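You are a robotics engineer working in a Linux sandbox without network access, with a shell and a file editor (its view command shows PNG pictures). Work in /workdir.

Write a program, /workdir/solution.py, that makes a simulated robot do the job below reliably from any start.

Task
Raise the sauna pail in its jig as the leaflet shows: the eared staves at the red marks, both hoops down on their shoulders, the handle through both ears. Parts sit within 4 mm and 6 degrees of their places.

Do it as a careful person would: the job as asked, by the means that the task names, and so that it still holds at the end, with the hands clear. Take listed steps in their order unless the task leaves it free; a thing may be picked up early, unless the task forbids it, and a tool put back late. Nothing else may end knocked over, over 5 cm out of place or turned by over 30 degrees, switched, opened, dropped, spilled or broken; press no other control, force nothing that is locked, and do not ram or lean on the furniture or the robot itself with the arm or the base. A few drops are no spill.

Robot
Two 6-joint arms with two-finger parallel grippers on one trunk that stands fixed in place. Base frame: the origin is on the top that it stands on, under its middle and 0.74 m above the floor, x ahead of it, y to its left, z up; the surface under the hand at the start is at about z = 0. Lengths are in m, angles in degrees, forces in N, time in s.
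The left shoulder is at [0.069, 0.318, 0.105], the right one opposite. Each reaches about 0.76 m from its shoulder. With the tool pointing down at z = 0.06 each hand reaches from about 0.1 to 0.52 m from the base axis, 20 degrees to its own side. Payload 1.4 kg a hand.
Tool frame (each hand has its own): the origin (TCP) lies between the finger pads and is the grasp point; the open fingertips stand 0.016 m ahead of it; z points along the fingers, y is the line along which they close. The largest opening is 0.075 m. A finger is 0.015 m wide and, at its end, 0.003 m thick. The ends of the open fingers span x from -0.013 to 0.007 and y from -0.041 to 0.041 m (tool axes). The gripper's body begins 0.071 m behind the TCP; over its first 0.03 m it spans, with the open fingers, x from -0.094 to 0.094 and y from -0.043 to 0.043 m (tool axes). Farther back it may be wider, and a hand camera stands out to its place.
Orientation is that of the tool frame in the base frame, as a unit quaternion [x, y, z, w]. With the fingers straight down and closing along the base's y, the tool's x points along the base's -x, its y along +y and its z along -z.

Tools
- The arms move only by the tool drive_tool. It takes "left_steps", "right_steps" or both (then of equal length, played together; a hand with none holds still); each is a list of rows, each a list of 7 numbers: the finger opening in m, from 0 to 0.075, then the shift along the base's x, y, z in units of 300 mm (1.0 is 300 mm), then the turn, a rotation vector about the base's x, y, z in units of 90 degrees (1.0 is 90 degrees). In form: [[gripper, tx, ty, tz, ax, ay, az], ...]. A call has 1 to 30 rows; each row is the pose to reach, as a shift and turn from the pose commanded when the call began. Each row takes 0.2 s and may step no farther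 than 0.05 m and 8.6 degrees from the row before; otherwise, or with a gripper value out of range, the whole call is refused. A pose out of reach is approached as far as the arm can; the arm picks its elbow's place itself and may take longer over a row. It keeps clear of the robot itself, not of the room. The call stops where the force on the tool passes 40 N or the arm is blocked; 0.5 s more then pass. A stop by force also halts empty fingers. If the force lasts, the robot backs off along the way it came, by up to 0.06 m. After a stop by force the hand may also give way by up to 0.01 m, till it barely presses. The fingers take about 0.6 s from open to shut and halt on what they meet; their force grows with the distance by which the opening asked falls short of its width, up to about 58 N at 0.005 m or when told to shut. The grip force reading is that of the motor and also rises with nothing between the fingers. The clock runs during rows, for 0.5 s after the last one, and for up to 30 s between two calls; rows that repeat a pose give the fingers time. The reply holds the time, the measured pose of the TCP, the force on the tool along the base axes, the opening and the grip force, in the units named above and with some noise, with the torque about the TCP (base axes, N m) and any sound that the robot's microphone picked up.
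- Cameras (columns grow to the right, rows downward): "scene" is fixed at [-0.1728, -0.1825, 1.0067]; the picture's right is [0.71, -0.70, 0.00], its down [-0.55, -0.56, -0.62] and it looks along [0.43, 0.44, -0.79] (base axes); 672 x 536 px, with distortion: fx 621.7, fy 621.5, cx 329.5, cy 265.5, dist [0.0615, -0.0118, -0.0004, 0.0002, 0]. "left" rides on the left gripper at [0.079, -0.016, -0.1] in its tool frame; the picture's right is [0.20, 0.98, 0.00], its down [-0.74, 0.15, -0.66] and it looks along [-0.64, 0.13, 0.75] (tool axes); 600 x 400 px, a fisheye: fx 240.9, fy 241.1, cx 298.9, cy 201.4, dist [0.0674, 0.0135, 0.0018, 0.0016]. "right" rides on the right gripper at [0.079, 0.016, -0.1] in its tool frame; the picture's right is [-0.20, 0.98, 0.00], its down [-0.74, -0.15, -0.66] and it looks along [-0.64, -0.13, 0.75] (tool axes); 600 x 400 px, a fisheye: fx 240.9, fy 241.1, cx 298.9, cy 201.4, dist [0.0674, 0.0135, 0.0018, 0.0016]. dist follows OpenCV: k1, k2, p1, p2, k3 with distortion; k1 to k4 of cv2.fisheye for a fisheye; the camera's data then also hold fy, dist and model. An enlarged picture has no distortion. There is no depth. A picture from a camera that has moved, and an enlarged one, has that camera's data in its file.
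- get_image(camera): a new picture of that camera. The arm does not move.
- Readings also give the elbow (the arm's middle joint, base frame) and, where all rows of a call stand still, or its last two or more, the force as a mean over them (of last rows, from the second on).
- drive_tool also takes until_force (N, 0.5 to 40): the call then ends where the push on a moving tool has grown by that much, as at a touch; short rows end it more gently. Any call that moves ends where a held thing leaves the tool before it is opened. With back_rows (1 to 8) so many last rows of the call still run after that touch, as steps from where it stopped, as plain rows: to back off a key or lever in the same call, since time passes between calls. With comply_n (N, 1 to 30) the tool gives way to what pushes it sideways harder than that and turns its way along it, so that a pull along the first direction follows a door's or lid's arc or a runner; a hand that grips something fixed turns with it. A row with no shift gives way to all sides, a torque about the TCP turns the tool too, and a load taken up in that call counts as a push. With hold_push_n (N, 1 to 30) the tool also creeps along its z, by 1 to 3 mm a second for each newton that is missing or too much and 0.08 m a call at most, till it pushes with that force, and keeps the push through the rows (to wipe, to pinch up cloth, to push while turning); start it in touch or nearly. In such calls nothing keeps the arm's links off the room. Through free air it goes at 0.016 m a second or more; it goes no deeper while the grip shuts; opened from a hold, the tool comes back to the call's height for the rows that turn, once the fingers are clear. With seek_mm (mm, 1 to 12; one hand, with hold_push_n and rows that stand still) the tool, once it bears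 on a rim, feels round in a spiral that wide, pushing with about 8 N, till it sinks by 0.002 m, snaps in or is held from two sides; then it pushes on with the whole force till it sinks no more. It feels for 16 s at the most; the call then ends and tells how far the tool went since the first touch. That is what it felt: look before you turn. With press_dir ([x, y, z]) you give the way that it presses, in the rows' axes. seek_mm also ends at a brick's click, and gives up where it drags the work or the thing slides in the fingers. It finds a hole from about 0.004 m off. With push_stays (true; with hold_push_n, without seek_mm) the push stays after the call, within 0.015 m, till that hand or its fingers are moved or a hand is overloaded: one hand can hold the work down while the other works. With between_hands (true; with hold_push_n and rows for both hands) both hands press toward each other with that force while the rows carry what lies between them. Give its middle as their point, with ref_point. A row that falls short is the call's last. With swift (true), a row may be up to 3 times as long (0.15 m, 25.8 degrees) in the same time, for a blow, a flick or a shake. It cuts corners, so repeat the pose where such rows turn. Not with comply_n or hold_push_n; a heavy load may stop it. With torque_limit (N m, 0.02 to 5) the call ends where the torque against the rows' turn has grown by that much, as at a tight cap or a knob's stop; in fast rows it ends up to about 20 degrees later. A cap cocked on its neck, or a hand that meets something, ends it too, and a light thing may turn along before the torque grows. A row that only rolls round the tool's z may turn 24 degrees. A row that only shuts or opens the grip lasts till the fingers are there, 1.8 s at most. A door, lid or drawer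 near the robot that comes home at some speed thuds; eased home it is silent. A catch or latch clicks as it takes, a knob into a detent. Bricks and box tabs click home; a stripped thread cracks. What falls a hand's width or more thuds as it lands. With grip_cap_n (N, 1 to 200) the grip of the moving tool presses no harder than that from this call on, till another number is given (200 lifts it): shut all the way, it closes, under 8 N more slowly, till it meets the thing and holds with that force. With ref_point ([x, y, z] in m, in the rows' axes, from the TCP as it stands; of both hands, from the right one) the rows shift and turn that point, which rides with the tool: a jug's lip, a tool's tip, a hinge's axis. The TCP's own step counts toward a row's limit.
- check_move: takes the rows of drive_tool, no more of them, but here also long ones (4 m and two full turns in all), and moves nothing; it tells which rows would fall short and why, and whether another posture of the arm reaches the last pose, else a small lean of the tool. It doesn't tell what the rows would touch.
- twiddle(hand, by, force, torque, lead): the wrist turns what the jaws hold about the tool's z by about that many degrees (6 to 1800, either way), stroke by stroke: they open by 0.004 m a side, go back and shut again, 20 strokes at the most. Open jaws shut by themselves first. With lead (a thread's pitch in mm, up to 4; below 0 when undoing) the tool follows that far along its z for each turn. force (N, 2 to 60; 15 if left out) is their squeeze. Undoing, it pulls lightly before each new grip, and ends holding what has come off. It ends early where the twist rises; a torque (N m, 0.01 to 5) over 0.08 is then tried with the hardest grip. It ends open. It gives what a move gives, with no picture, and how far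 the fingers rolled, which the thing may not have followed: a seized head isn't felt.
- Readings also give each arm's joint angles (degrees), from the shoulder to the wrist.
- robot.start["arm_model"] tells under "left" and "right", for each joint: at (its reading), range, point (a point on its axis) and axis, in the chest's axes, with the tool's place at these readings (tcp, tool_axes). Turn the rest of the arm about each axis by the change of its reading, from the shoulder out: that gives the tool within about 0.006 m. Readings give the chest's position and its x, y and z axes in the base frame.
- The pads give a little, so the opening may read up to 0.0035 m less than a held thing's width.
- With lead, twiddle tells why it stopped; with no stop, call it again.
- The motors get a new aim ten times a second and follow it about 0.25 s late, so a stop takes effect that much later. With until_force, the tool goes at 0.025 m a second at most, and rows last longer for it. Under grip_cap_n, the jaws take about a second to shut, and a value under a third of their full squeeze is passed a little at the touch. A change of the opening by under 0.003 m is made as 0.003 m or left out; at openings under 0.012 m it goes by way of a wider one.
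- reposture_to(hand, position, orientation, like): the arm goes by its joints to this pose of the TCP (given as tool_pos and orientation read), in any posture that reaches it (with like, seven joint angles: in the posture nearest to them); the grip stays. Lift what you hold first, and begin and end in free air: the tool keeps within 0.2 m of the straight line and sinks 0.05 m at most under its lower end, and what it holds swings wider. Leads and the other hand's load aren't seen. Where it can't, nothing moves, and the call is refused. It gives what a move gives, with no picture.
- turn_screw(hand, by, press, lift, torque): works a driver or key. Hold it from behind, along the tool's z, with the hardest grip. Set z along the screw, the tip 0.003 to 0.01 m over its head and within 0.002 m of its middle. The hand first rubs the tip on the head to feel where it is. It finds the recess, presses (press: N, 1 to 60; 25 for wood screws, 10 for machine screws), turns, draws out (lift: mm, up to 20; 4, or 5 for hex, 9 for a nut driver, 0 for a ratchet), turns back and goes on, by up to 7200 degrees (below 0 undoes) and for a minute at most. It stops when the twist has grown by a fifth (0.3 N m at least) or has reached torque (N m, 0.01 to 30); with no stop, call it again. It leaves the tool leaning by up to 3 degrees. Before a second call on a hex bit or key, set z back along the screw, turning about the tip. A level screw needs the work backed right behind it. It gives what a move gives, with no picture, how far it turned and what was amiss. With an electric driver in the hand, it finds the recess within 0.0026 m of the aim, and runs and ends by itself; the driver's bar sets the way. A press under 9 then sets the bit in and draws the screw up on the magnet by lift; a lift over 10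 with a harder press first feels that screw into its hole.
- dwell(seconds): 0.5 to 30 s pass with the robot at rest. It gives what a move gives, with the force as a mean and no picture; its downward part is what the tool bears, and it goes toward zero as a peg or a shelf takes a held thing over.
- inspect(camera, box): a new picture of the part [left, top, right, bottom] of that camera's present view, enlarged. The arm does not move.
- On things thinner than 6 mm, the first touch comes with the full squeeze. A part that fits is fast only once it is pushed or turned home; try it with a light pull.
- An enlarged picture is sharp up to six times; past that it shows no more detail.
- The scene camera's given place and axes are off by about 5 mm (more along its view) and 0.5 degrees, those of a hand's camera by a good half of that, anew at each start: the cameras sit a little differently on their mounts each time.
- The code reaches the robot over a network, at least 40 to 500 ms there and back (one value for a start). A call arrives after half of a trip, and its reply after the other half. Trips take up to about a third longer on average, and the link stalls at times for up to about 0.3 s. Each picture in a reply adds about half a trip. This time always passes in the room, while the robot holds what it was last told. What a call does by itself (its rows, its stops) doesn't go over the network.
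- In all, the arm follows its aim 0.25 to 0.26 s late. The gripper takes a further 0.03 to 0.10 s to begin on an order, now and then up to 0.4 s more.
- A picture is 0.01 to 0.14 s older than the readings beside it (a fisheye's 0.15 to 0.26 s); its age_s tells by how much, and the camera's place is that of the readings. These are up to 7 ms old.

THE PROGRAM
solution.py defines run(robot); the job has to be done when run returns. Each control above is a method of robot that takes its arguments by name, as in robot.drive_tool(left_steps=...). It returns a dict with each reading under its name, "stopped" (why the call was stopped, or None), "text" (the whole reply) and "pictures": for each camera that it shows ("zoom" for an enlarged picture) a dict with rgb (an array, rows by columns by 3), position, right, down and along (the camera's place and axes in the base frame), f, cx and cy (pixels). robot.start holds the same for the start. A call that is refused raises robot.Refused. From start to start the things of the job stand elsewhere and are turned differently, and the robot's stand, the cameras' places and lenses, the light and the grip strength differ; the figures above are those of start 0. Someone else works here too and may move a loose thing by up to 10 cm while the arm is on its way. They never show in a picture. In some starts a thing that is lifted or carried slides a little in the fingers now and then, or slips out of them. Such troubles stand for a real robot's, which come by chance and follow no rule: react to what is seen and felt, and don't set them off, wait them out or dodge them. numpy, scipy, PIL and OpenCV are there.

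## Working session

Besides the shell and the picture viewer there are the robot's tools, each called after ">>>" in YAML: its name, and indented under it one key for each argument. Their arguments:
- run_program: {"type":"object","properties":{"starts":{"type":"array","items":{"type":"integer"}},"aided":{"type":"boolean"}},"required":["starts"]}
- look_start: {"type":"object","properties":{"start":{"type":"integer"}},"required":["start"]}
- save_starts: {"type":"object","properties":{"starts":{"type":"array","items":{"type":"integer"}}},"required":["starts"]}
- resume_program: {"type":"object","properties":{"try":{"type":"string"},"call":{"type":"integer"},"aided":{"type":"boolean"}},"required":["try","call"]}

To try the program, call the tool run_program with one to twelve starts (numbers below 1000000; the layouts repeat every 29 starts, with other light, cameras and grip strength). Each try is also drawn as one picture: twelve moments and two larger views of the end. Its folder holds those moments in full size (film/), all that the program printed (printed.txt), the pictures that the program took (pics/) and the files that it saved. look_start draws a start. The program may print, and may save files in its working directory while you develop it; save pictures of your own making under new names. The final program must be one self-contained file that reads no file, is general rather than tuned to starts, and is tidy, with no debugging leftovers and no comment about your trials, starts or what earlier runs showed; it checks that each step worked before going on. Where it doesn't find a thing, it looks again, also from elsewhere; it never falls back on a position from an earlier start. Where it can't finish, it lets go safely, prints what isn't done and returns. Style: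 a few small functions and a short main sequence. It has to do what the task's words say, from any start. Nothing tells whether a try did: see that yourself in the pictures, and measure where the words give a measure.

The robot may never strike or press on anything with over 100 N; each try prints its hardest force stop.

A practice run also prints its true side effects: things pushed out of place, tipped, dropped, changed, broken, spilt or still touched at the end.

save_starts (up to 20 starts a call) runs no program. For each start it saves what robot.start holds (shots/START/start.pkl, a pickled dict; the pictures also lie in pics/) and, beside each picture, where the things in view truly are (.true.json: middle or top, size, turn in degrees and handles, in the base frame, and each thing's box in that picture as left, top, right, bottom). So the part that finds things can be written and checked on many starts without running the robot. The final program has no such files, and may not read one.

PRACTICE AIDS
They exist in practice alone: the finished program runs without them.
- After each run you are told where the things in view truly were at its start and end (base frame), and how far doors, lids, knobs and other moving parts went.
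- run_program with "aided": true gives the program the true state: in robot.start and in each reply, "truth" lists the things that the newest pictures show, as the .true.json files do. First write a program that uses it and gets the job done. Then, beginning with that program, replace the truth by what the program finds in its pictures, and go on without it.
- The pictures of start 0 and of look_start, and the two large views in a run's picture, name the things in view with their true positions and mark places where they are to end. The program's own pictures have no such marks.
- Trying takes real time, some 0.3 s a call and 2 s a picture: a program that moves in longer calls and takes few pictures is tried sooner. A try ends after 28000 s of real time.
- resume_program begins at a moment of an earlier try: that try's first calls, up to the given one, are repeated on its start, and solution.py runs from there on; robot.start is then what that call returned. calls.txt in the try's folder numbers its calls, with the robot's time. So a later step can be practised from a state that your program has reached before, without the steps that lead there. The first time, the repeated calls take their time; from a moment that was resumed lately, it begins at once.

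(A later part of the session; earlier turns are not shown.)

View /workdir/v/a.png

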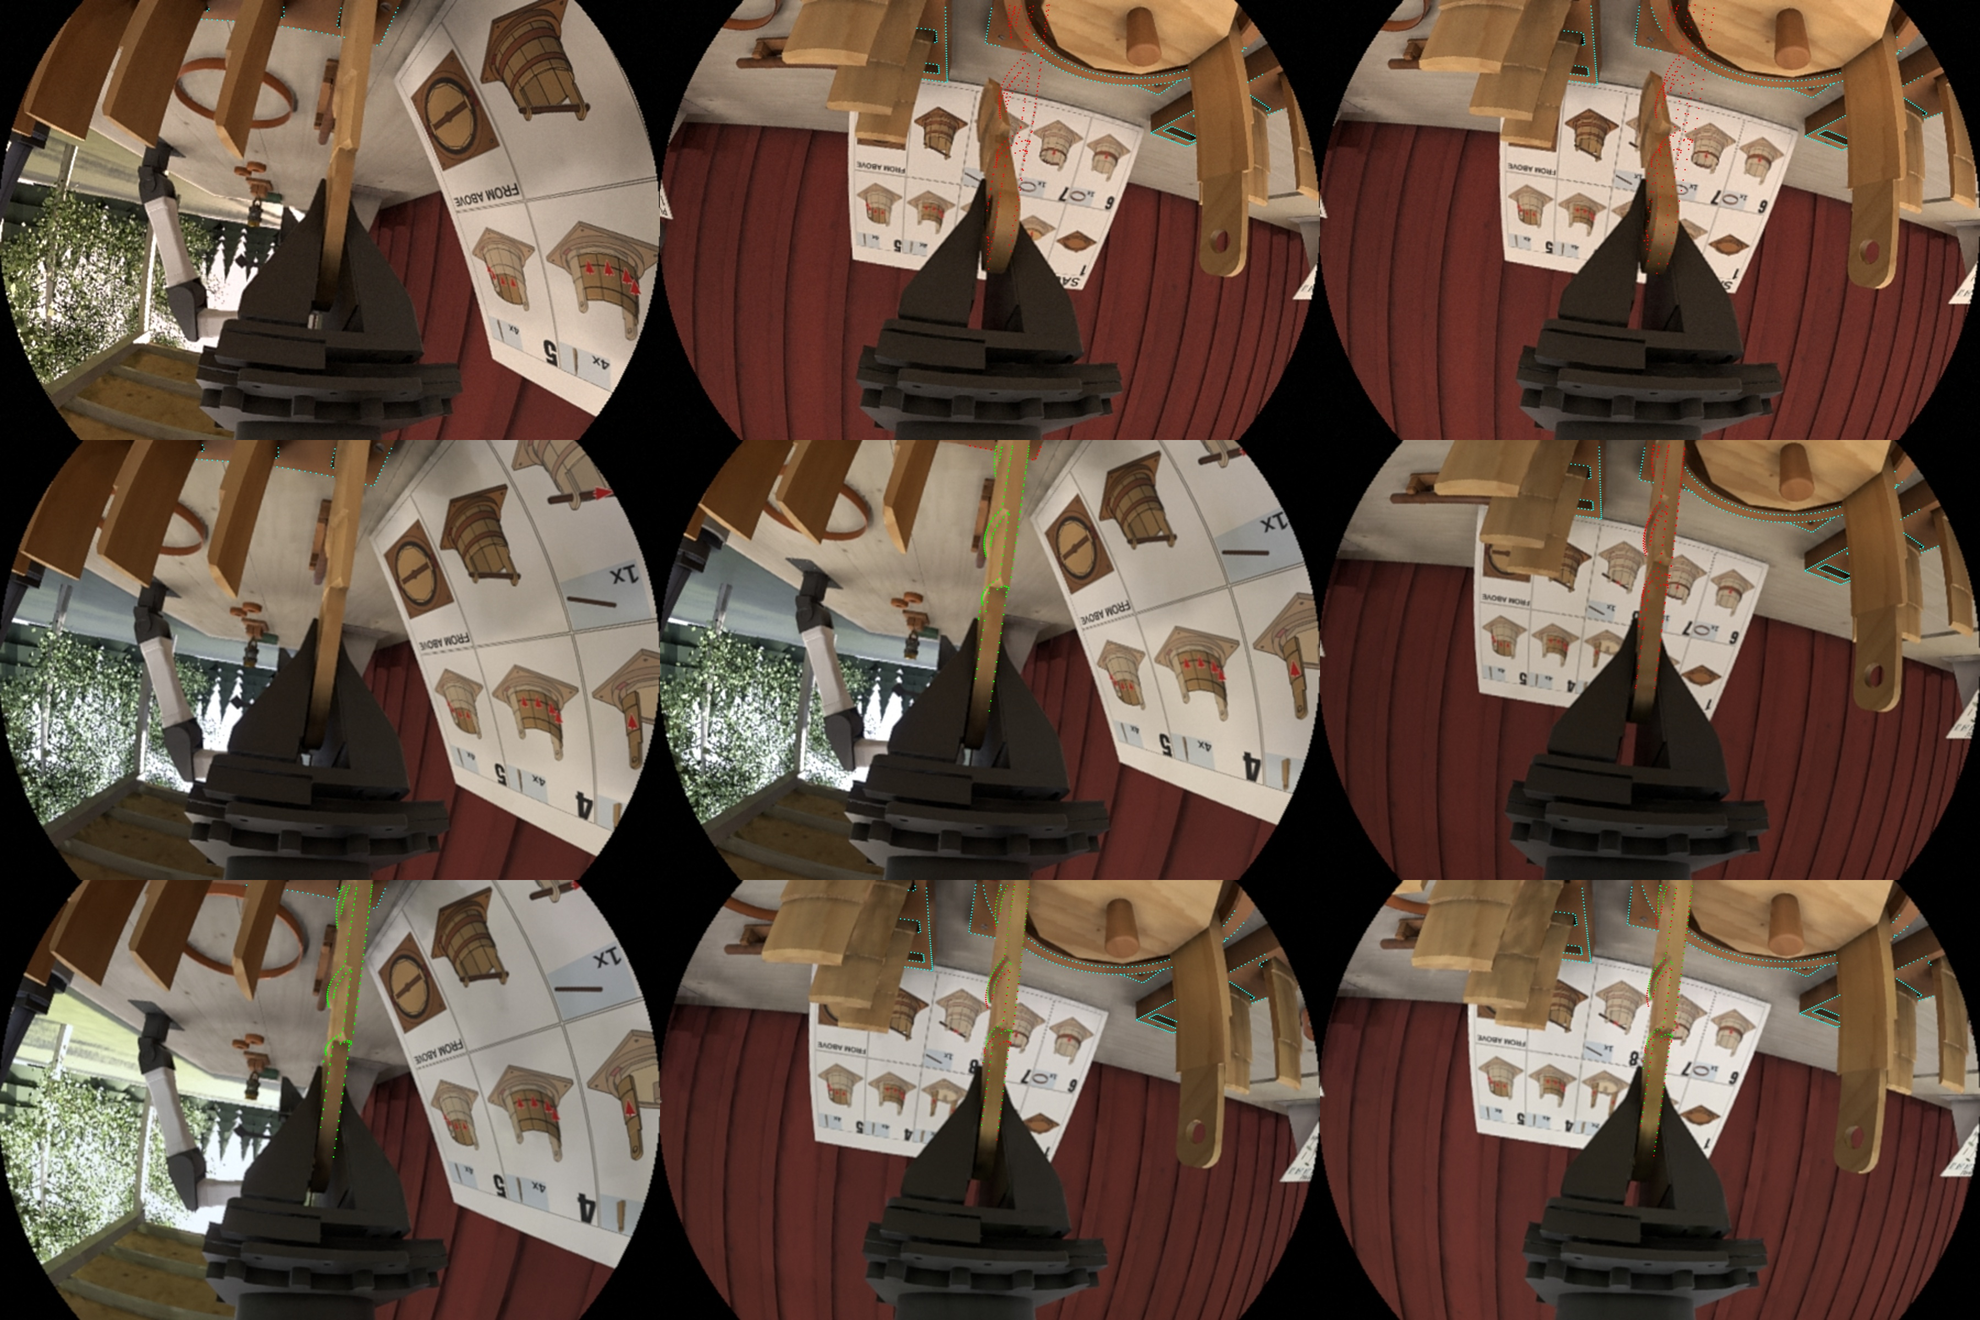

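```bash
cd /workdir; wc -l src/*.py; cat src/a_geo.py src/b_models.py
```

```text
  143 src/a_geo.py
   98 src/b_models.py
  145 src/c_vision.py
  218 src/d_arm.py
  127 src/e_cell.py
   77 src/f_find.py
  310 src/g_job.py
  117 src/z_dev.py
 1235 total
"""Raise the sauna pail in its jig with the left arm.

Lengths are in mm and angles in degrees. Poses are 4x4 matrices in the jig's frame: the origin
lies under the jig's middle and the red marks lie on the y axis. Models of the parts are fitted
to the edges in the hand camera's pictures; the same fits keep the arm's own errors calibrated.
"""
import contextlib
import functools
import itertools

import cv2
import numpy as np
from numpy.linalg import inv, norm
from scipy.ndimage import gaussian_filter1d
from scipy.spatial import ConvexHull
from scipy.spatial.transform import Rotation

RNG = np.random.default_rng(0)


class Trouble(Exception):
    """A step that could not be done."""


def require(condition, complaint):
    if not condition:
        raise Trouble(complaint)


# ---------------------------------------------------------------- poses

def frame(x=0, y=0, z=0, rx=0, ry=0, rz=0):
    """The pose with this position and rotation vector."""
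    pose = np.eye(4)
    pose[:3, :3] = cv2.Rodrigues(np.radians([rx, ry, rz]))[0]
    pose[:3, 3] = x, y, z
    return pose


def offset(a, b):
    """The shift and the rotation vector that lead from pose b to pose a."""
    turn = cv2.Rodrigues(a[:3, :3] @ b[:3, :3].T)[0].ravel()
    return np.r_[a[:3, 3] - b[:3, 3], np.degrees(turn)]


def moved(pose, step):
    """The pose after a shift and a turn about its own origin, both in the outer axes."""
    result = frame(0, 0, 0, *step[3:]) @ pose
    result[:3, 3] = pose[:3, 3] + step[:3]
    return result


def near(pose, goal, distance, angle):
    miss = offset(pose, goal)
    return norm(miss[:3]) < distance and norm(miss[3:]) < angle


def raised(pose, height):
    return frame(z=height) @ pose


def apply(pose, points):
    return points @ pose[:3, :3].T + pose[:3, 3]


def unit(vectors):
    return vectors / (norm(vectors, axis=-1, keepdims=True) + 1e-12)


# ---------------------------------------------------------------- shapes

def trace(points, closed=True, radius=0, spacing=4):
    """Samples along a polyline, as rows of position, direction and radius (for a rod's outline)."""
    points = np.array(points, float)
    ends = np.roll(points, -1, axis=0) if closed else points[1:]
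    rows = []
    for a, b in zip(points, ends):
        count = int(norm(b - a) / spacing) + 1
        rows += [[*(a + (b - a) * (i + 0.5) / count), *unit(b - a), radius] for i in range(count)]
    return np.array(rows)


def arc(radius, z, count=120, start=0, end=360):
    angles = np.radians(np.linspace(start, end, count, endpoint=end - start < 360))
    return np.c_[radius * np.cos(angles), radius * np.sin(angles), np.full(count, z)]


def circle(radius, z):
    return trace(arc(radius, z, max(24, int(radius * 1.6))))


def decagon(apothem, z):
    return arc(apothem / np.cos(np.radians(18)), z, 10)


def rectangle(x0, x1, y0, y1, z):
    return np.array([(x0, y0, z), (x1, y0, z), (x1, y1, z), (x0, y1, z)], float)


def box(x0, x1, y0, y1, z0, z1):
    return rectangle(x0, x1, y0, y1, z0), rectangle(x0, x1, y0, y1, z1)


def ring(inner, outer, z0, z1):
    """A ring as a list of convex blocks."""
    return [[np.r_[arc(inner + 0.4, z, 2, a, a + 15), arc(outer, z, 2, a + 15, a)] for z in (z0, z1)]
            for a in range(0, 360, 15)]


class Part:
    """A rigid thing: convex blocks (each a lower and an upper outline) and the edges that show."""

    def __init__(self, name, blocks, edges=(), pose=np.eye(4)):
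        self.name, self.pose = name, pose
        self.edges = np.vstack([np.zeros((0, 7)), *edges])
        hulls = [np.unique(ConvexHull(np.vstack(b)).equations.round(4), axis=0) for b in blocks]
        self.planes = np.array([np.resize(h, (max(map(len, hulls)), 4)) for h in hulls])
        lines = [line for block in blocks for line in (*block, *zip(*block))]
        wire = np.vstack([np.r_[trace(line, len(line) > 2)[:, :3], line] for line in lines])
        self.wire = wire[np.unique((wire / 2.5).round(), axis=0, return_index=True)[1]]
        self.middle, self.half = (wire.max(0) + wire.min(0)) / 2, np.ptp(wire, axis=0) / 2

    def distance(self, points, limit):
        """The least distance of these points (in the part's frame) from the part, up to a limit."""
        points = points[(abs(points - self.middle) < self.half + limit).all(1)]
        return (self.planes[..., :3] @ points.T + self.planes[..., 3:]).max(1).min(initial=limit)

    def hides(self, eye, points):
        """Which of the points (in the part's frame) the part hides from the eye."""
        height = self.planes[..., :3] @ eye[:, None] + self.planes[..., 3:] + 0.3
        slope = self.planes[..., :3] @ (points - eye).T + 1e-9
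        entry = np.where(slope < 0, -height / slope, 0).max(1)
        leave = np.where(slope > 0, -height / slope, 1).min(1)
        return ((entry > 0) & (entry < np.minimum(leave, 1))).any(0)


def gap(a, pose_a, b, pose_b, limit):
    """The clearance between two parts, up to a limit."""
    a_in_b = inv(pose_b) @ pose_a
    if (abs(apply(a_in_b, a.middle) - b.middle) > b.half + abs(a_in_b[:3, :3]) @ a.half + limit).any():
        return limit
    return min(b.distance(apply(a_in_b, a.wire), limit), a.distance(apply(inv(a_in_b), b.wire), limit))


# ---------------------------------------------------------------- the kit and the hand

FLOOR, PLATFORM, RIM = 12, 22, 28          # the jig's groove floor, middle and ring
INSIDE, STAVE_TOP, HOLE = 66, 125, 168.5   # a stave's inner face, top and ear hole
ON_TABLE = (5, 5, 1, 0.3, 0.3, 4)          # the spread of a first guess at a level thing's pose
CRADLE = (140, -415, 27)                   # where the cradle holds the handle's near end
SLOTS = [(x, y) for y in (170, -170) for x in (-74, -22, 30, 82, 134)]
MOUNT = frame(79, -16.4, -100.8)
MOUNT[:3, :3] = [[0.2037, -0.7380, -0.6433], [0.9790, 0.1535, 0.1339], [0, -0.6571, 0.7538]]


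class Piece(Part):
    """A part of the pail, with its width in the fingers, how loosely it lies and how it may be turned."""

    def __init__(self, name, blocks, edges, width, spread, turns=(), pose=np.eye(4)):
        super().__init__(name, blocks, edges, pose)
        self.width, self.spread, self.turns = width, spread, turns


def make_jig():
    """The jig with its two racks and the handle's cradle."""
    blocks = [box(-99.9, 99.9, -99.9, 99.9, 0, FLOOR - 0.6), (decagon(65.6, 0), decagon(65.6, PLATFORM)),
              *ring(82.5, 96, 0, RIM), box(125, 155, -384, -266, 0, 19)]
    edges = [trace(blocks[0][1]), trace(blocks[1][1]), circle(96, RIM), circle(83.55, RIM)]
    edges += [trace(rectangle(-16, 16, 84.5 * s, 94.65 * s, RIM)) for s in (1, -1)]
    for y in (170, -170):
        blocks.append(box(-98, 158, y - 35, y + 35, 0, RIM))
        edges.append(trace(blocks[-1][1]))
    edges += [trace(rectangle(x - 8.3, x + 8.3, y - 26.3, y + 26.3, RIM)) for x, y in SLOTS]
    return Part("jig", blocks, edges)


def make_leaflet():
    face = [(0, -210, 0), (0, 210, 0), (140, 210, 270), (140, -210, 270)]
    tent = rectangle(0, 200, -210, 210, 0), rectangle(140, 144, -210, 210, 270)
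    return Part("leaflet", [tent], [trace(face)])


def make_stave(eared, pose):
    """The origin is the middle of the foot's inner edge; x points out of the pail."""
    def outline(radius, z, inner=INSIDE):
        flat = [(inner, 0.321 * inner, z), (inner, -0.321 * inner, z)]
        return np.r_[arc(radius, z, 7, -17.83, 17.83), flat] - (INSIDE, 0, 0)
    steps = [(80.8, 2, 32), (77.7, 32, 92), (74.2, 92, 122.5)]
    blocks = [(outline(r, z0), outline(r, z1)) for r, z0, z1 in steps]
    blocks += [(outline(78.8, 0, INSIDE + 2), blocks[0][0]), (blocks[2][1], outline(72, STAVE_TOP))]
    edges = [trace(cut[:7], False) for block in blocks[:3] for cut in block]
    edges += [trace([low[i], high[i]], False) for low, high in blocks[:3] for i in (0, 6, 7, 8)]
    edges += [trace(blocks[0][0][7:], False), trace(blocks[4][1])]
    edges += [trace(cut[side], False, spacing=1) for cut in (blocks[3][0], blocks[4][1]) for side in ([6, 7], [8, 0])]
    if eared:
        head = [(0, -16, STAVE_TOP), *[(0, y, 174 + z) for z, y, _ in arc(16, 0, 11, -90, 90)], (0, 16, STAVE_TOP)]
        blocks.append((np.array(head), np.add(head, (7, 0, 0))))
        edges += [trace(face[side], False) for face in blocks[-1] for side in (slice(2), slice(-2, None))]
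        edges += [trace([(x, y, HOLE + z) for y, z, _ in arc(7.65, 0, 24)]) for x in (0, 7)]
    return Piece("eared stave" if eared else "plain stave", blocks, edges, 8, (0.7, 0.2, 0.2, 0.05, 0.2, 1.5), pose=pose)


def make_bottom():
    blocks = [(decagon(65.6, 0), decagon(65.6, 11.5)), (arc(11.2, 11.5, 12), arc(11.2, 48.5, 12))]
    edges = [trace(blocks[0][0]), trace(blocks[0][1])]
    edges += [trace([(0, 0, 13), (0, 0, 46)], False, r, spacing=2) for r in (10.7, -10.7)]
    return Piece("bottom", blocks, edges, 22, ON_TABLE, range(0, 36, 6))


def make_hoop(name, inner, height):
    edges = [circle(r, z) for r in (inner, inner + 1.8) for z in (0, height)]
    hoop = Piece(name, ring(inner, inner + 1.8, 0, height), edges, 2, (5, 5, 1, 0.3, 0.3, 0.01), [0])
    hoop.inner, hoop.height = inner, height
    return hoop


def make_handle():
    """The origin is the middle of the near end; the rod runs along y."""
    cuts = [arc(radius, y, 16)[:, [0, 2, 1]] for y, radius in ((0, 5.1), (2, 7), (178, 7), (180, 5.1))]
    edges = [trace([(0, 2, 0), (0, 178, 0)], False, r, spacing=2) for r in (7, -7)]
    edges += [trace(cut, spacing=1.5) for cut in cuts]
    return Piece("handle", list(zip(cuts, cuts[1:])), edges, 14, (3, 3, 1, 0.3, 0.01, 2), range(-15, 16, 3))


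@functools.cache
def make_hand(opening):
    """The gripper and its camera in the tool's frame."""
    profile = [(16, -8, 5, 3), (1, -21, 5, 5.2), (-14, -33, 5, 8.6), (-26, -50, 5, 13.4),
               (-40, -94, 6, 19.5), (-65, -96, 8, 22)]
    blocks = [box(-96, 8, -43, 43, -101, -65), box(-80, -8, -36, 36, -200, -101),
              box(66, 106, -36, 4, -124, -81), box(-15, 70, -26, -6, -135, -108)]
    edges = []
    for side in (1, -1):
        y = opening / 2
        cuts = [rectangle(x0, x1, side * y, side * (y + thick), z) for z, x0, x1, thick in profile]
        blocks += zip(cuts, cuts[1:])
        outer = [(4.45, 4.59, 13), (4.51, 6.56, 2), (4.46, 8.79, -10), (4.84, 14.63, -25), (4.94, 21.95, -43)]
        inner = [(-13.58, 1.62, 12), (-21.49, 1.62, 3), (-27.32, 1.62, -6), (-33.44, 1.62, -15)]
        edges += [trace(np.add(line, (0, y, 0)) * (1, side, 1), False) for line in (outer, inner)]
    return Part("hand", blocks, edges)
```

```bash
cd /workdir; cat src/c_vision.py src/d_arm.py
```

```text
# ---------------------------------------------------------------- pictures

class View:
    """A picture and its lens. Points and edges are given in the camera's frame.

    Whoever takes the picture sets world and tool: the jig's and the left tool's pose in that frame.
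    """

    def __init__(self, picture):
        self.fisheye = picture.get("model") == "fisheye"
        self.bend = picture.get("dist", [0])[:4 if self.fisheye else 2]
        self.focal = np.array([picture["f"], picture.get("fy", picture["f"])])
        self.centre = np.array([picture["cx"], picture["cy"]])
        self.stated = frame(*np.multiply(picture["position"], 1000))
        self.stated[:3, :3] = np.transpose([picture[k] for k in ("right", "down", "along")])
        self.world = self.tool = inv(self.stated)
        self.image = cv2.GaussianBlur(picture["rgb"].astype(np.float32) + 25, (0, 0), 0.7)

    def project(self, points):
        flat = points[..., :2] / np.maximum(points[..., 2:], 1)
        radius = norm(flat, axis=-1, keepdims=True) + 1e-9
        angle = np.arctan(radius) if self.fisheye else np.minimum(radius, 1.2)
        stretch = np.polyval([*self.bend[::-1], 1], angle ** 2)
        return flat / radius * angle * stretch * self.focal + self.centre

    def inside(self, pixels):
        framed = ((pixels > 4) & (pixels < np.subtract(self.image.shape[1::-1], 5))).all(-1)
        return framed & (norm(pixels - self.centre, axis=-1) < (285 if self.fisheye else np.inf))

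    def outline(self, edges, pose):
        """The points, pixels and pixel normals of a part's edge samples."""
        points, along = apply(pose, edges[:, :3]), edges[:, 3:6] @ pose[:3, :3].T
        points = points + edges[:, 6:] * unit(np.cross(along, points))
        pixels = self.project(points)
        return points, pixels, unit(self.project(points + 0.1 * along) - pixels)[:, ::-1] * (1, -1)

    def contrast(self, pixels, normals, reach):
        """The colour contrast across each edge sample, in half-pixel steps to either side."""
        steps = np.arange(-reach - 1, reach + 1.1, 0.5)[:, None, None]
        beside = np.array([-1.5, 0, 1.5])[:, None] * (normals[:, ::-1] * (1, -1))[:, None, None]
        grid = pixels[:, None, None] + steps * normals[:, None, None] + beside
        grid = grid.reshape(len(pixels), -1, 2).astype(np.float32)
        colour = cv2.remap(self.image, grid, None, cv2.INTER_LINEAR, borderMode=cv2.BORDER_REPLICATE)
        colour = colour.reshape(len(pixels), -1, 3, 3).mean(2)
        return norm((colour[:, 2:] - colour[:, :-2]) / colour.mean(1, keepdims=True), axis=2)

    def visible(self, edges, pose, scenery):
        """The edge samples that none of the scenery (pairs of part and pose) hides."""
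        points, pixels, _ = self.outline(edges, pose)
        shown = self.inside(pixels) & (points[:, 2] > 10)
        for part, place in scenery:
            back = inv(place)
            shown[shown] = ~part.hides(back[:3, 3], apply(back, points[shown]))
        return edges[shown]


def best_shift(contrast, slopes):
    """The change of parameters, of unit spread, that lays the edges on most contrast."""
    _, sizes, axes = np.linalg.svd(slopes, full_matrices=False)
    axes = axes[:6]
    slopes = slopes @ axes.T
    mean, cov = np.zeros(len(axes)), np.eye(len(axes))
    for _ in range(6):
        tries = RNG.multivariate_normal(mean, cov, 1500)
        blur = np.median(np.sqrt(np.sum(slopes @ cov * slopes, axis=1)))
        soft = gaussian_filter1d(np.minimum(contrast, 0.2), max(1, blur / 2), axis=1)
        index = np.clip(2 * tries @ slopes.T + soft.shape[1] / 2, 0, soft.shape[1] - 1).astype(int)
        score = soft[np.arange(len(soft)), index].mean(1) - 0.0003 * np.sum(tries ** 2, axis=1)
        best = tries[np.argsort(-score)[:40]]
        mean, cov = best.mean(0), 1.3 * np.cov(best.T)
    return mean @ axes


def nearest_edges(contrast, reach):
    """How far off the nearest clear edge lies from each sample, and whether there is one."""
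    steps = np.arange(-reach, reach + 0.1, 0.5)
    before, here, after = contrast[:, :-2], contrast[:, 1:-1], contrast[:, 2:]
    peaks = (here > after) & (here >= before) & (here > 0.03)
    score = peaks * np.minimum(here, 0.15) * np.exp(-(steps / reach) ** 2)
    between = 0.25 * (before - after) / np.minimum(before - 2 * here + after, -1e-9)
    return (steps + between)[np.arange(len(score)), score.argmax(1)], peaks.any(1)


def fit(view, part, place, cov, scenery, fewest=15):
    """Fit parameters, of prior covariance cov, on which the part's pose place(parameters) depends.

    Returns the parameters, their covariance and the share of the part's edges that were found.
    """
    root = np.linalg.cholesky(cov)
    eye = np.eye(len(cov))
    guess = np.zeros(len(cov))
    for scale, reach in [(1, 0), (0.5, 0), (0.25, 0), (0, 3), (0, 2), (0, 2)]:
        pose = place(root @ guess)
        edges = view.visible(part.edges, pose, scenery(pose))
        if len(edges) < fewest:
            return root @ guess, cov, 0
        edges = RNG.permutation(edges)[:400 if scale else 1000]
        _, pixels, normals = view.outline(edges, pose)
        shifted = [view.outline(edges, place(root @ (guess + 0.01 * e)))[1] for e in eye]
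        slopes = 100 * np.sum((shifted - pixels) * normals, axis=2).T
        spread = scale * np.median(norm(slopes, axis=1))
        if spread > 1:
            contrast = view.contrast(pixels, normals, min(60, int(3 * spread) + 3))
            guess += scale * best_shift(contrast, scale * slopes)
        elif reach:
            misses, found = nearest_edges(view.contrast(pixels, normals, reach), reach)
            step = 0 * guess
            for _ in range(6):
                weights = found / (1 + (4 * (misses - slopes @ step) / reach) ** 2) * 16 / np.sqrt(len(edges))
                information = eye + slopes.T * weights @ slopes
                step = np.linalg.solve(information, slopes.T * weights @ misses - guess)
            guess += step
    share = np.mean(found & (abs(misses - slopes @ step) < 0.7))
    return root @ guess, root @ inv(information) @ root.T, share


def scan(view, part, spots, turns, count=3):
    """The likeliest poses of a part that stands level at one of the spots, turned by one of the turns."""
    across, down = (cv2.Sobel(np.log(view.image), cv2.CV_32F, *d) / 8 for d in ((1, 0), (0, 1)))
    angles = np.arange(12) * np.pi / 12
    maps = np.array([norm(across * np.cos(a) + down * np.sin(a), axis=2) for a in angles])
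    maps = np.clip(maps - 2 * np.roll(maps, 6, axis=0), 0, 0.08)
    maps = np.array([cv2.GaussianBlur(cv2.dilate(m, np.ones((3, 3))), (0, 0), 1) for m in maps])
    spots = spots[view.inside(view.project(apply(view.world, spots)))]
    spots, turns = np.tile(spots, (len(turns), 1)), np.repeat(turns, len(spots))
    scores = np.zeros(len(spots))
    for i, edge in enumerate(RNG.permutation(part.edges)[:150]):
        if i % 15 == 14:
            keep = np.argsort(-scores)[:max(2000, len(scores) // 3)]
            spots, turns, scores = spots[keep], turns[keep], scores[keep]
        spin = np.exp(1j * np.radians(turns))
        point, along = (np.c_[(spin * complex(x, y)).real, (spin * complex(x, y)).imag, 0 * turns + z]
                        for x, y, z in (edge[:3], edge[3:6]))
        _, pixels, normals = view.outline(np.c_[spots + point, along, 0 * turns + edge[6]], view.world)
        seen = view.inside(pixels)
        column, row = pixels[seen].round().astype(int).T
        scores[seen] += maps[np.round(np.arctan2(*normals[seen].T[::-1]) * 12 / np.pi).astype(int) % 12, row, column]
    poses = []
    while scores.any() and len(poses) < count:
        best = scores.argmax()
        poses.append(frame(*spots[best], rz=turns[best]))
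        scores[norm(spots - spots[best], axis=1) < 30] = 0
    return poses


# ---------------------------------------------------------------- the arm

JOINTS = [0, 1, 3, 4, 5, 6]
BACKLASH = np.array([0.15, 0.03, 0, 0.05, 0.07, 0.05])
FRICTION = np.array([0.4, 0.85, 0.8, 0.6, 0.7, 0.5])      # how far an aim leads a moving joint
LOAD = np.array([0, 3, 0, 0, 0, 0])                       # how that grows per metre of the hand's lever
LEAD_RANGE = (-1.2, -2.2, -1.8, -3.2, -1.6, -1.3), (1, 2.2, 1.4, 1.4, 1.5, 1.4)
SAG = np.array([0, 0.5, 0, 4, 12, 4])                     # degrees per metre of the hand's lever
STRIDE = np.array([7, 8, 7, 5, 5, 3])                     # about the mm that a degree moves the hand
ROW = np.array([300, 300, 300, 90, 90, 90])


class Arm:
    """The left arm: its kinematics, its errors and a servo that works against joint friction.

    The errors are those of the base's pose, the joints' zeros, their sag and the camera's mount.
    """

    def __init__(self, robot, base):
        start, model = robot.start, robot.start["arm_model"]["left"]
        self.robot, self.base = robot, base
        self.zero, self.limits = np.array(model["at"])[JOINTS], np.array(model["range"])[JOINTS].T
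        self.limits[0, 2] = 25                            # the elbow is never stretched out
        self.pivots = 1000 * (np.array(model["point"])[JOINTS] + start["chest position"])
        self.axes = unit(np.array(model["axis"])[JOINTS])
        self.tool = frame(*1000 * np.add(model["tcp"], start["chest position"]))
        self.tool[:3, :3] = np.linalg.multi_dot(np.linalg.svd(np.transpose(model["tool_axes"]))[::2])
        self.error = np.zeros(24)
        self.cov = np.diag(np.square([15, 15, 6, 1, 1, 1, 1, 1, 1, 1.2, 2, 2,
                                      0.01, 1, 1, 3, 4, 4, 2.3, 2.3, 2.3, 0.25, 0.25, 0.25]))
        self.lead = np.array([-FRICTION, FRICTION])
        self.aim, self.opening = self.tool, 75
        self.motor, self.slack = self.zero, np.zeros(6)
        self.read(start)

    def chain(self, q):
        """The tool's pose and the joints' axes and pivots in the base frame, by the drawing."""
        pose, axes, pivots = np.eye(4), [], []
        for axis, pivot, angle in zip(self.axes, self.pivots, q - self.zero):
            axes.append(pose[:3, :3] @ axis)
            pivots.append(apply(pose, pivot))
            step = frame(0, 0, 0, *axis * angle)
            step[:3, 3] = pivot - step[:3, :3] @ pivot
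            pose = pose @ step
        return pose @ self.tool, axes, np.array(pivots)

    def nominal(self, q):
        """The tool's pose in the base frame by the drawing, and its Jacobian."""
        pose, axes, pivots = self.chain(q)
        return pose, np.c_[np.radians(np.cross(axes, pose[:3, 3] - pivots)), axes].T

    def spine(self, q):
        """Points along the middle of the arm, from above the shoulder to the wrist."""
        pivots = apply(frame(*self.error[:6]) @ self.base, self.chain(q)[2])
        return np.linspace(pivots[1:-1], pivots[2:], 9).transpose(1, 0, 2).reshape(-1, 3)[5:]

    def levers(self, q):
        """The lever, in metres, with which the hand's weight pulls on each joint."""
        pose, slopes = self.nominal(q)
        return -(np.degrees(slopes[2]) + np.cross(slopes[3:].T, pose[:3, :3] @ (-35, 0, -90))[:, 2]) / 1000

    def pose(self, q=None, change=0):
        """The tool's true pose, now or at the joint angles q, with the errors changed by so much."""
        q, error = self.q if q is None else q, self.error + change
        bent = q + error[6:12] + (SAG + error[12:18]) * self.levers(q)
        return frame(*error[:6]) @ self.base @ self.nominal(bent)[0]

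    def mount(self, change=0):
        return MOUNT @ frame(*(self.error + change)[18:])

    def slopes(self, q):
        return np.kron(np.eye(2), self.base[:3, :3]) @ self.nominal(q)[1]

    def solve(self, goal, q=None):
        """The joint angles for a pose of the tool, or None where it is out of reach."""
        if q is None:
            local = inv(self.base) @ goal
            bearing = np.degrees(np.arctan2(*(local[:3, 3] - self.pivots[0])[1::-1]))
            roll = np.degrees(np.arctan2(-local[0, 1], local[1, 1])) - bearing
            q = np.array([-bearing, 20, 80, 70, 90, (roll + 180) % 360 - 180])
        for _ in range(25):
            miss = offset(goal, self.pose(q))
            if norm(miss) < 0.02:
                return q if self.leeway(q) > 1 else None
            step = np.linalg.solve(self.slopes(q), miss)
            q = q + step * min(1, 20 / abs(step).max())
        return None

    def leeway(self, q):
        return min((q - self.limits[0]).min(), (self.limits[1] - q).min())

    def read(self, reply):
        """Take in the readings; the tool's position refines the rounded joint angles."""
        motor = np.array(reply["left_joint angles"])[JOINTS]
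        pose, slopes = self.nominal(motor)
        miss, slopes = 1000 * np.array(reply["left_tool_pos"]) - pose[:3, 3], slopes[:3]
        motor += slopes.T @ np.linalg.solve(slopes @ slopes.T + 8 * np.eye(3), miss)
        self.slack = np.clip(self.slack + (self.motor - motor) / 0.15, -1, 1)
        self.motor, self.q = motor, motor + BACKLASH * self.slack
        self.width, self.force = 1000 * reply["left_opening"], np.array(reply["left_contact_force"])

    def drive(self, aims, **options):
        """Command these joint angles one after the other, as rows of poses."""
        poses = [self.aim]
        for aim in aims:
            last, step = poses[-1], offset(self.nominal(aim)[0], poses[-1])
            count = int(max(norm(step[:3]) / 45, norm(step[3:]) / 8)) + 1
            poses += [moved(last, step * (i + 1) / count) for i in range(count)]
        for first in range(1, len(poses), 30):
            rows = [[self.opening / 1000, *(offset(p, self.aim) / ROW).tolist()] for p in poses[first:first + 30]]
            reply = self.robot.drive_tool(left_steps=rows, **options)
            self.aim = poses[first + len(rows) - 1]
            self.read(reply)
            if reply["stopped"]:
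                self.aim = self.nominal(self.motor)[0]
                raise Trouble("the arm was stopped: " + reply["stopped"])

    def follow(self, path, learn=True):
        """Drive through joint angles; each aim leads its joint by what friction takes."""
        ways = np.clip(np.diff([self.q, *path], axis=0) / 0.03, -1, 1)
        friction = (self.lead[1] - self.lead[0]) / 2 + LOAD * (self.levers(path[-1]) - 0.25)
        aims = np.clip(path + self.lead.mean(0) + ways * friction, *self.limits + [[0.3], [-0.3]])
        self.drive([*aims, aims[-1]])
        driven = np.flatnonzero(abs(ways[-1]) == 1)
        if len(path) > 1:
            self.slack[driven] = -ways[-1, driven]
            self.q = self.motor + BACKLASH * self.slack
        if learn:
            self.lead[(ways[-1, driven] > 0).astype(int), driven] += np.clip((path[-1] - self.q)[driven], -0.5, 0.5) / 2
            self.lead = np.clip(self.lead, *LEAD_RANGE)

    def rest(self, opening=None):
        """Stand with no pull on the joints, and set the fingers' opening."""
        self.opening = self.opening if opening is None else opening
        self.drive([self.motor + self.lead.mean(0)] * (1 if opening is None else 5))

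    def line(self, goal, stride=6, learn=True):
        """Move the tool along a straight line."""
        start, path = self.pose(), [self.q]
        step = offset(goal, start)
        count = int(norm(step * (1, 1, 1, 3, 3, 3)) / stride) + 1
        for i in range(count):
            path.append(self.solve(moved(start, step * (i + 1) / count), path[-1]))
            require(path[-1] is not None, "a pose is out of reach")
        self.follow(np.array(path[1:]), learn)

    def glide(self, goal, point=np.eye(4), stride=3):
        """Take a frame that rides on the tool to the goal in short steps, each from where it has got to."""
        start = self.pose() @ point
        step = offset(goal, start)
        count = int(norm(step[:3]) / stride) + 1
        for i in range(count):
            target = moved(start, step * (i + 1) / count)
            self.line(target @ inv(point), np.inf)
            require(offset(target, self.pose() @ point)[:3] @ unit(step[:3]) < 5, "the way is blocked")

    @contextlib.contextmanager
    def way_back(self):
        """If what follows fails, take the tool back to where it stands now."""
        start = self.pose()
        try:
            yield
        except Trouble:
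            self.glide(start, stride=4)
            raise

    def settle(self, goal, point=np.eye(4), weights=(1, 1, 1, 1.5, 1.5, 1.5), tolerance=0.7):
        """Bring a frame that rides on the tool to the goal, moving as few joints as will do."""
        def miss(q):
            return weights * offset(inv(goal) @ self.pose(q) @ point, np.eye(4))

        for attempt in range(14):
            now = miss(self.q)
            if norm(now) < tolerance:
                break
            require(attempt < 4 or norm(now) < 6, "the way is blocked")
            slopes = np.transpose([100 * (miss(self.q + 0.01 * e) - now) for e in np.eye(6)])
            options = []
            for used in list(itertools.product((0, 1), repeat=6))[1:]:
                step = -np.linalg.lstsq(slopes * used, now, rcond=None)[0]
                options.append((np.sum((now + slopes @ step) ** 2) + np.sum((0.06 * slopes * used) ** 2), step))
            step = min(options, key=lambda option: option[0])[1]
            self.follow(np.array([np.clip(self.q + step, *(self.limits + [[1], [-1]]))]))
        return norm(miss(self.q))


def route(start, goal, free):
    """Joint angles from start to goal along which free(q) holds (RRT-connect, then shortcuts)."""
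    def steps(a, b):
        return np.linspace(a, b, int(norm((b - a) * STRIDE) / 8) + 2)[1:]

    def grow(tree, target):
        nearest = np.argmin([norm((branch[-1] - target) * STRIDE) for branch in tree])
        way = list(itertools.takewhile(free, steps(tree[nearest][-1], target)))
        tree += [tree[nearest] + [q] for q in way[:0:-5][::-1]]
        return tree[nearest] + [target] if way and np.allclose(way[-1], target) else None

    trees, low, high = ([[start]], [[goal]]), np.minimum(start, goal), np.maximum(start, goal)
    for attempt in range(1500):
        side = attempt % 2
        if attempt:
            spread = np.array([10, 15, 20, 25, 15, 15]) * min(2, 0.5 + attempt / 60)
            grow(trees[side], RNG.uniform(low - spread, high + spread))
        joined = grow(trees[1 - side], trees[side][-1][-1])
        if joined:
            path = trees[side][-1] + joined[-2::-1]
            path = path[::-1] if side else path
            break
    else:
        raise Trouble("no free way was found")
    path = np.vstack([start, *[steps(a, b) for a, b in zip(path, path[1:])]])
    for _ in range(25 if attempt else 0):
        i, j = sorted(RNG.choice(len(path), 2, replace=False))
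        if all(map(free, RNG.permutation(steps(path[i], path[j])))):
            path = np.vstack([path[:i + 1], steps(path[i], path[j]), path[j + 1:]])
    return path[:0:-2][::-1]
```

```bash
cd /workdir; cat src/e_cell.py src/f_find.py
```

```text
# ---------------------------------------------------------------- the workplace

DOWN = frame(ry=180)
DRIFT = np.diag(np.square([0] * 6 + [0.06] * 6 + [0] * 12))
GIRTH = 36                                                # the radius of the arm's links
FOUND = 0.6                                               # the share of its edges by which a thing counts as seen


def best_of(fits):
    return max(fits, key=lambda entry: entry[0], default=(0, np.eye(4)))


def looking(arm, x, y, z, lean, roll=0, swing=0):
    """A tool pose at this place that leans away from the arm's base, or swung aside from that."""
    bearing = np.degrees(np.arctan2(*((x, y, z) - apply(arm.base, arm.pivots[0]))[1::-1]))
    return frame(x, y, z, rz=bearing + swing) @ frame(ry=-lean) @ frame(rz=roll) @ DOWN


def vantage(arm, x, y, z, lean, roll):
    """The same, leaning further if the wrist needs it."""
    poses = [looking(arm, x, y, z, more, roll) for more in range(lean, 60, 4)]
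    return next((pose for pose in poses if arm.solve(raised(pose, 5)) is not None), poses[0])


class Cell:
    """What stands where, what the left hand holds, and the means to look and to move among it.

    The poses of the hand and of what it holds are given in the tool's frame.
    """

    def __init__(self, robot):
        self.robot, self.arm, self.hand, self.held = robot, Arm(robot, np.eye(4)), make_hand(75), None
        self.jig, self.bottom, self.handle = make_jig(), make_bottom(), make_handle()
        self.staves = [make_stave(x == SLOTS[-1][0], frame(x + 7.4, y, 6.2, rz=180)) for x, y in SLOTS]
        self.hoops = [make_hoop("broad hoop", 78.9, 22), make_hoop("narrow hoop", 75.75, 14)]
        self.ears, self.parts = {-1: self.staves[9], 1: self.staves[4]}, [self.jig, *self.staves]
        self.shoulder = Part("shoulder", [box(-65, 65, -65, 65, -60, 130)])
        self.view = self.source = self.grip = self.width = None   # the last picture; how the held piece was taken

    def riders(self):
        return [(part, part.pose) for part in (self.hand, self.held) if part]

    def scenery(self, part, pose, world):
        """All things with their poses in the camera's frame; the one part takes this pose."""
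        things = [(p, world @ p.pose) for p in self.parts] + [(p, self.view.tool @ at) for p, at in self.riders()]
        return [(p, at) for p, at in things if p is not part] + [(part, pose)]

    def look(self, *viewpoint):
        """Take a picture with the hand camera and calibrate the arm on the jig in it."""
        arm = self.arm
        if viewpoint:
            self.travel(vantage(arm, *viewpoint), 25)
        self.view = View(self.robot.get_image(camera="left")["pictures"]["left"])
        self.view.tool, arm.cov = inv(arm.mount()), arm.cov + DRIFT
        return self.calibrate(self.jig, lambda z: inv(arm.pose(change=z) @ arm.mount(z)),
                              lambda pose: self.scenery(self.jig, pose, pose))

    def calibrate(self, part, place, scenery=lambda pose: []):
        arm = self.arm
        for doubt in (0, 20 * DRIFT):
            change, cov, share = fit(self.view, part, place, arm.cov + doubt, scenery)
            if share > FOUND:
                arm.error, arm.cov = arm.error + change, cov
                break
        self.view.world = inv(arm.pose() @ arm.mount())
        return share > FOUND

    def measure(self, part, guess, spread, fewest=15):
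        """The share of a part's edges found in the last picture, and its pose, from a guess of this spread."""
        view = self.view

        def pose(z):
            return frame(*z) @ guess if part is self.held else guess @ frame(*z)
        change, _, share = fit(view, part, lambda z: (view.tool if part is self.held else view.world) @ pose(z),
                               np.diag(np.square(spread)), lambda at: self.scenery(part, at, view.world), fewest)
        return share, pose(change)

    def locate(self, part, spread, least=FOUND, guesses=()):
        """Correct a part's pose by the last picture, starting from it or from the guesses; whether it was seen."""
        share, pose = best_of(self.measure(part, guess, spread) for guess in guesses or [part.pose])
        if share > least:
            part.pose = pose
        return share > least

    def clearance(self, q, riders, limit, skip=()):
        """How near the arm and the riders (parts with their poses in the tool's frame) come to anything."""
        pose, spine = self.arm.pose(q), self.arm.spine(q)
        parts = [part for part in self.parts if part not in skip]
        for part in parts:
            limit = part.distance(apply(inv(part.pose), spine), limit + GIRTH) - GIRTH
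        for rider, place in riders:
            place = pose @ place
            limit = min(limit, (rider.wire @ place[2, :3]).min() + place[2, 3])
            for part in (*parts, self.shoulder):
                if limit > 0:
                    limit = gap(rider, place, part, part.pose, limit)
        return limit

    def room(self, pose, opening, skip=()):
        """How well a pose of the tool, and the way up from it, keep from things and from the joints' limits."""
        total = 0
        for height in (0, 20, 45):
            q = self.arm.solve(raised(pose, height))
            if q is None:
                return -np.inf
            room = self.clearance(q, [(make_hand(opening), np.eye(4))], 30, skip)
            total -= 1 / max(0.01, min(room, 1.5 * self.arm.leeway(q)))
        return total

    def travel(self, goal, margin=10):
        """Take the tool to a pose by a way that keeps the margin, as far as the ends allow."""
        arm, riders = self.arm, self.riders()
        ends = [arm.q, arm.solve(goal)]
        require(ends[1] is not None, "a pose is out of reach")
        room = [self.clearance(q, riders, margin) for q in ends]

        def free(q):
            away = [max(0, norm((q - end) * STRIDE) - 40) for end in ends]
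            need = min(margin, *[min(0.6 * r, r - 1) + 0.1 * d for r, d in zip(room, away)])
            return arm.leeway(q) > 0.5 and self.clearance(q, riders, need + 1) > need
        arm.follow(route(*ends, free))

    def set_fingers(self, opening):
        self.arm.rest(opening)
        self.hand = make_hand(round(self.arm.width, 1))


# ---------------------------------------------------------------- finding things

TABLE_VIEWS = [(-30, -270, 250, 28, -20), (-100, 250, 250, 20, 0), (0, -260, 250, 28, -60),
               (60, 200, 250, 28, 0), (-180, -320, 250, 28, 30), (-120, 320, 250, 28, -30)]


def grid(middle, reach, spacing=4):
    steps = np.arange(-reach, reach, spacing)
    return np.array([(x, y, 0) for x in steps for y in steps], float) + middle


def search(cell, part, spots, turns, spread=ON_TABLE):
    """The best fit of a level part in the last picture: the share of its edges found, and its pose."""
    guesses = scan(cell.view, part, spots, turns)
    return best_of(cell.measure(part, guess, spread, len(part.edges) / 3) for guess in guesses)


def find_station(cell):
    """Find the jig and the leaflet in the scene picture; if the arm is in the way, raise and swing it."""
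    arm, leaflet, parts = cell.arm, make_leaflet(), cell.parts
    for swing in (0, -35, 70, 0):
        cell.view, cell.parts = View(cell.robot.get_image(camera="scene")["pictures"]["scene"]), []
        cell.view.tool = cell.view.world @ arm.pose()
        share, pose = search(cell, cell.jig, grid(arm.pivots[0] * (1, 1, 0) + (350, 0, 0), 350, 5), range(-8, 9, 4))
        leaflet_share, leaflet.pose = search(cell, leaflet, grid(pose[:3, 3] + (400, 0, 0), 280, 5), range(-12, 13, 3))
        cell.parts = parts
        if min(share, leaflet_share) > 0.48:
            break
        arm.line(vantage(arm, *arm.pose()[:2, 3], 250, 25, 0))
        arm.follow(np.linspace(arm.q, arm.q + (swing, 0, 0, 0, 0, 0), 20))
    else:
        raise Trouble("the jig and its leaflet were not found")
    arm.base, leaflet.pose = inv(pose), inv(pose) @ leaflet.pose
    cell.shoulder.pose = arm.base @ frame(*arm.pivots[0])
    cell.parts.append(leaflet)


def calibrate_arm(cell):
    """Look at the jig and at the fingers in several postures, then round the table."""
    seen = 0
    for viewpoint in ((), (-70, 0, 250, 25, 0), (-30, -40, 250, 25, -80), (-30, 40, 250, 25, 80)):
        seen += cell.look(*viewpoint)
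        cell.calibrate(cell.hand, lambda z: inv(cell.arm.mount(z)))
    require(seen > 1, "the hand camera does not find the jig")
    for viewpoint in TABLE_VIEWS[:2]:
        cell.look(*viewpoint)
        for piece in (cell.bottom, *cell.hoops, cell.handle):
            if piece not in cell.parts:
                spot(cell, piece)


def spot(cell, piece):
    """Search the last picture for a loose piece, and note it if it is there."""
    spots = grid(CRADLE, 60, 3) if piece is cell.handle else grid((0, 0, 0), 550)
    share, pose = search(cell, piece, spots, piece.turns, piece.spread)
    if share > (0.5 if piece in cell.hoops else FOUND):
        piece.pose = pose
        cell.parts.append(piece)


def find(cell, piece):
    """Look for a piece from one place after another, first near where it last was."""
    for viewpoint in sorted(TABLE_VIEWS, key=lambda place: norm(place[:3] - piece.pose[:3, 3])):
        if piece not in cell.parts:
            cell.look(*viewpoint)
            spot(cell, piece)
    require(piece in cell.parts, f"the {piece.name} was not found")


def confirm(cell, piece, spread, least=0.45):
    """Look at a piece again; if it is not there, forget its place."""
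    cell.look()
    if not cell.locate(piece, spread, least):
        cell.parts.remove(piece)
        raise Trouble(f"the {piece.name} is not where it was")
```

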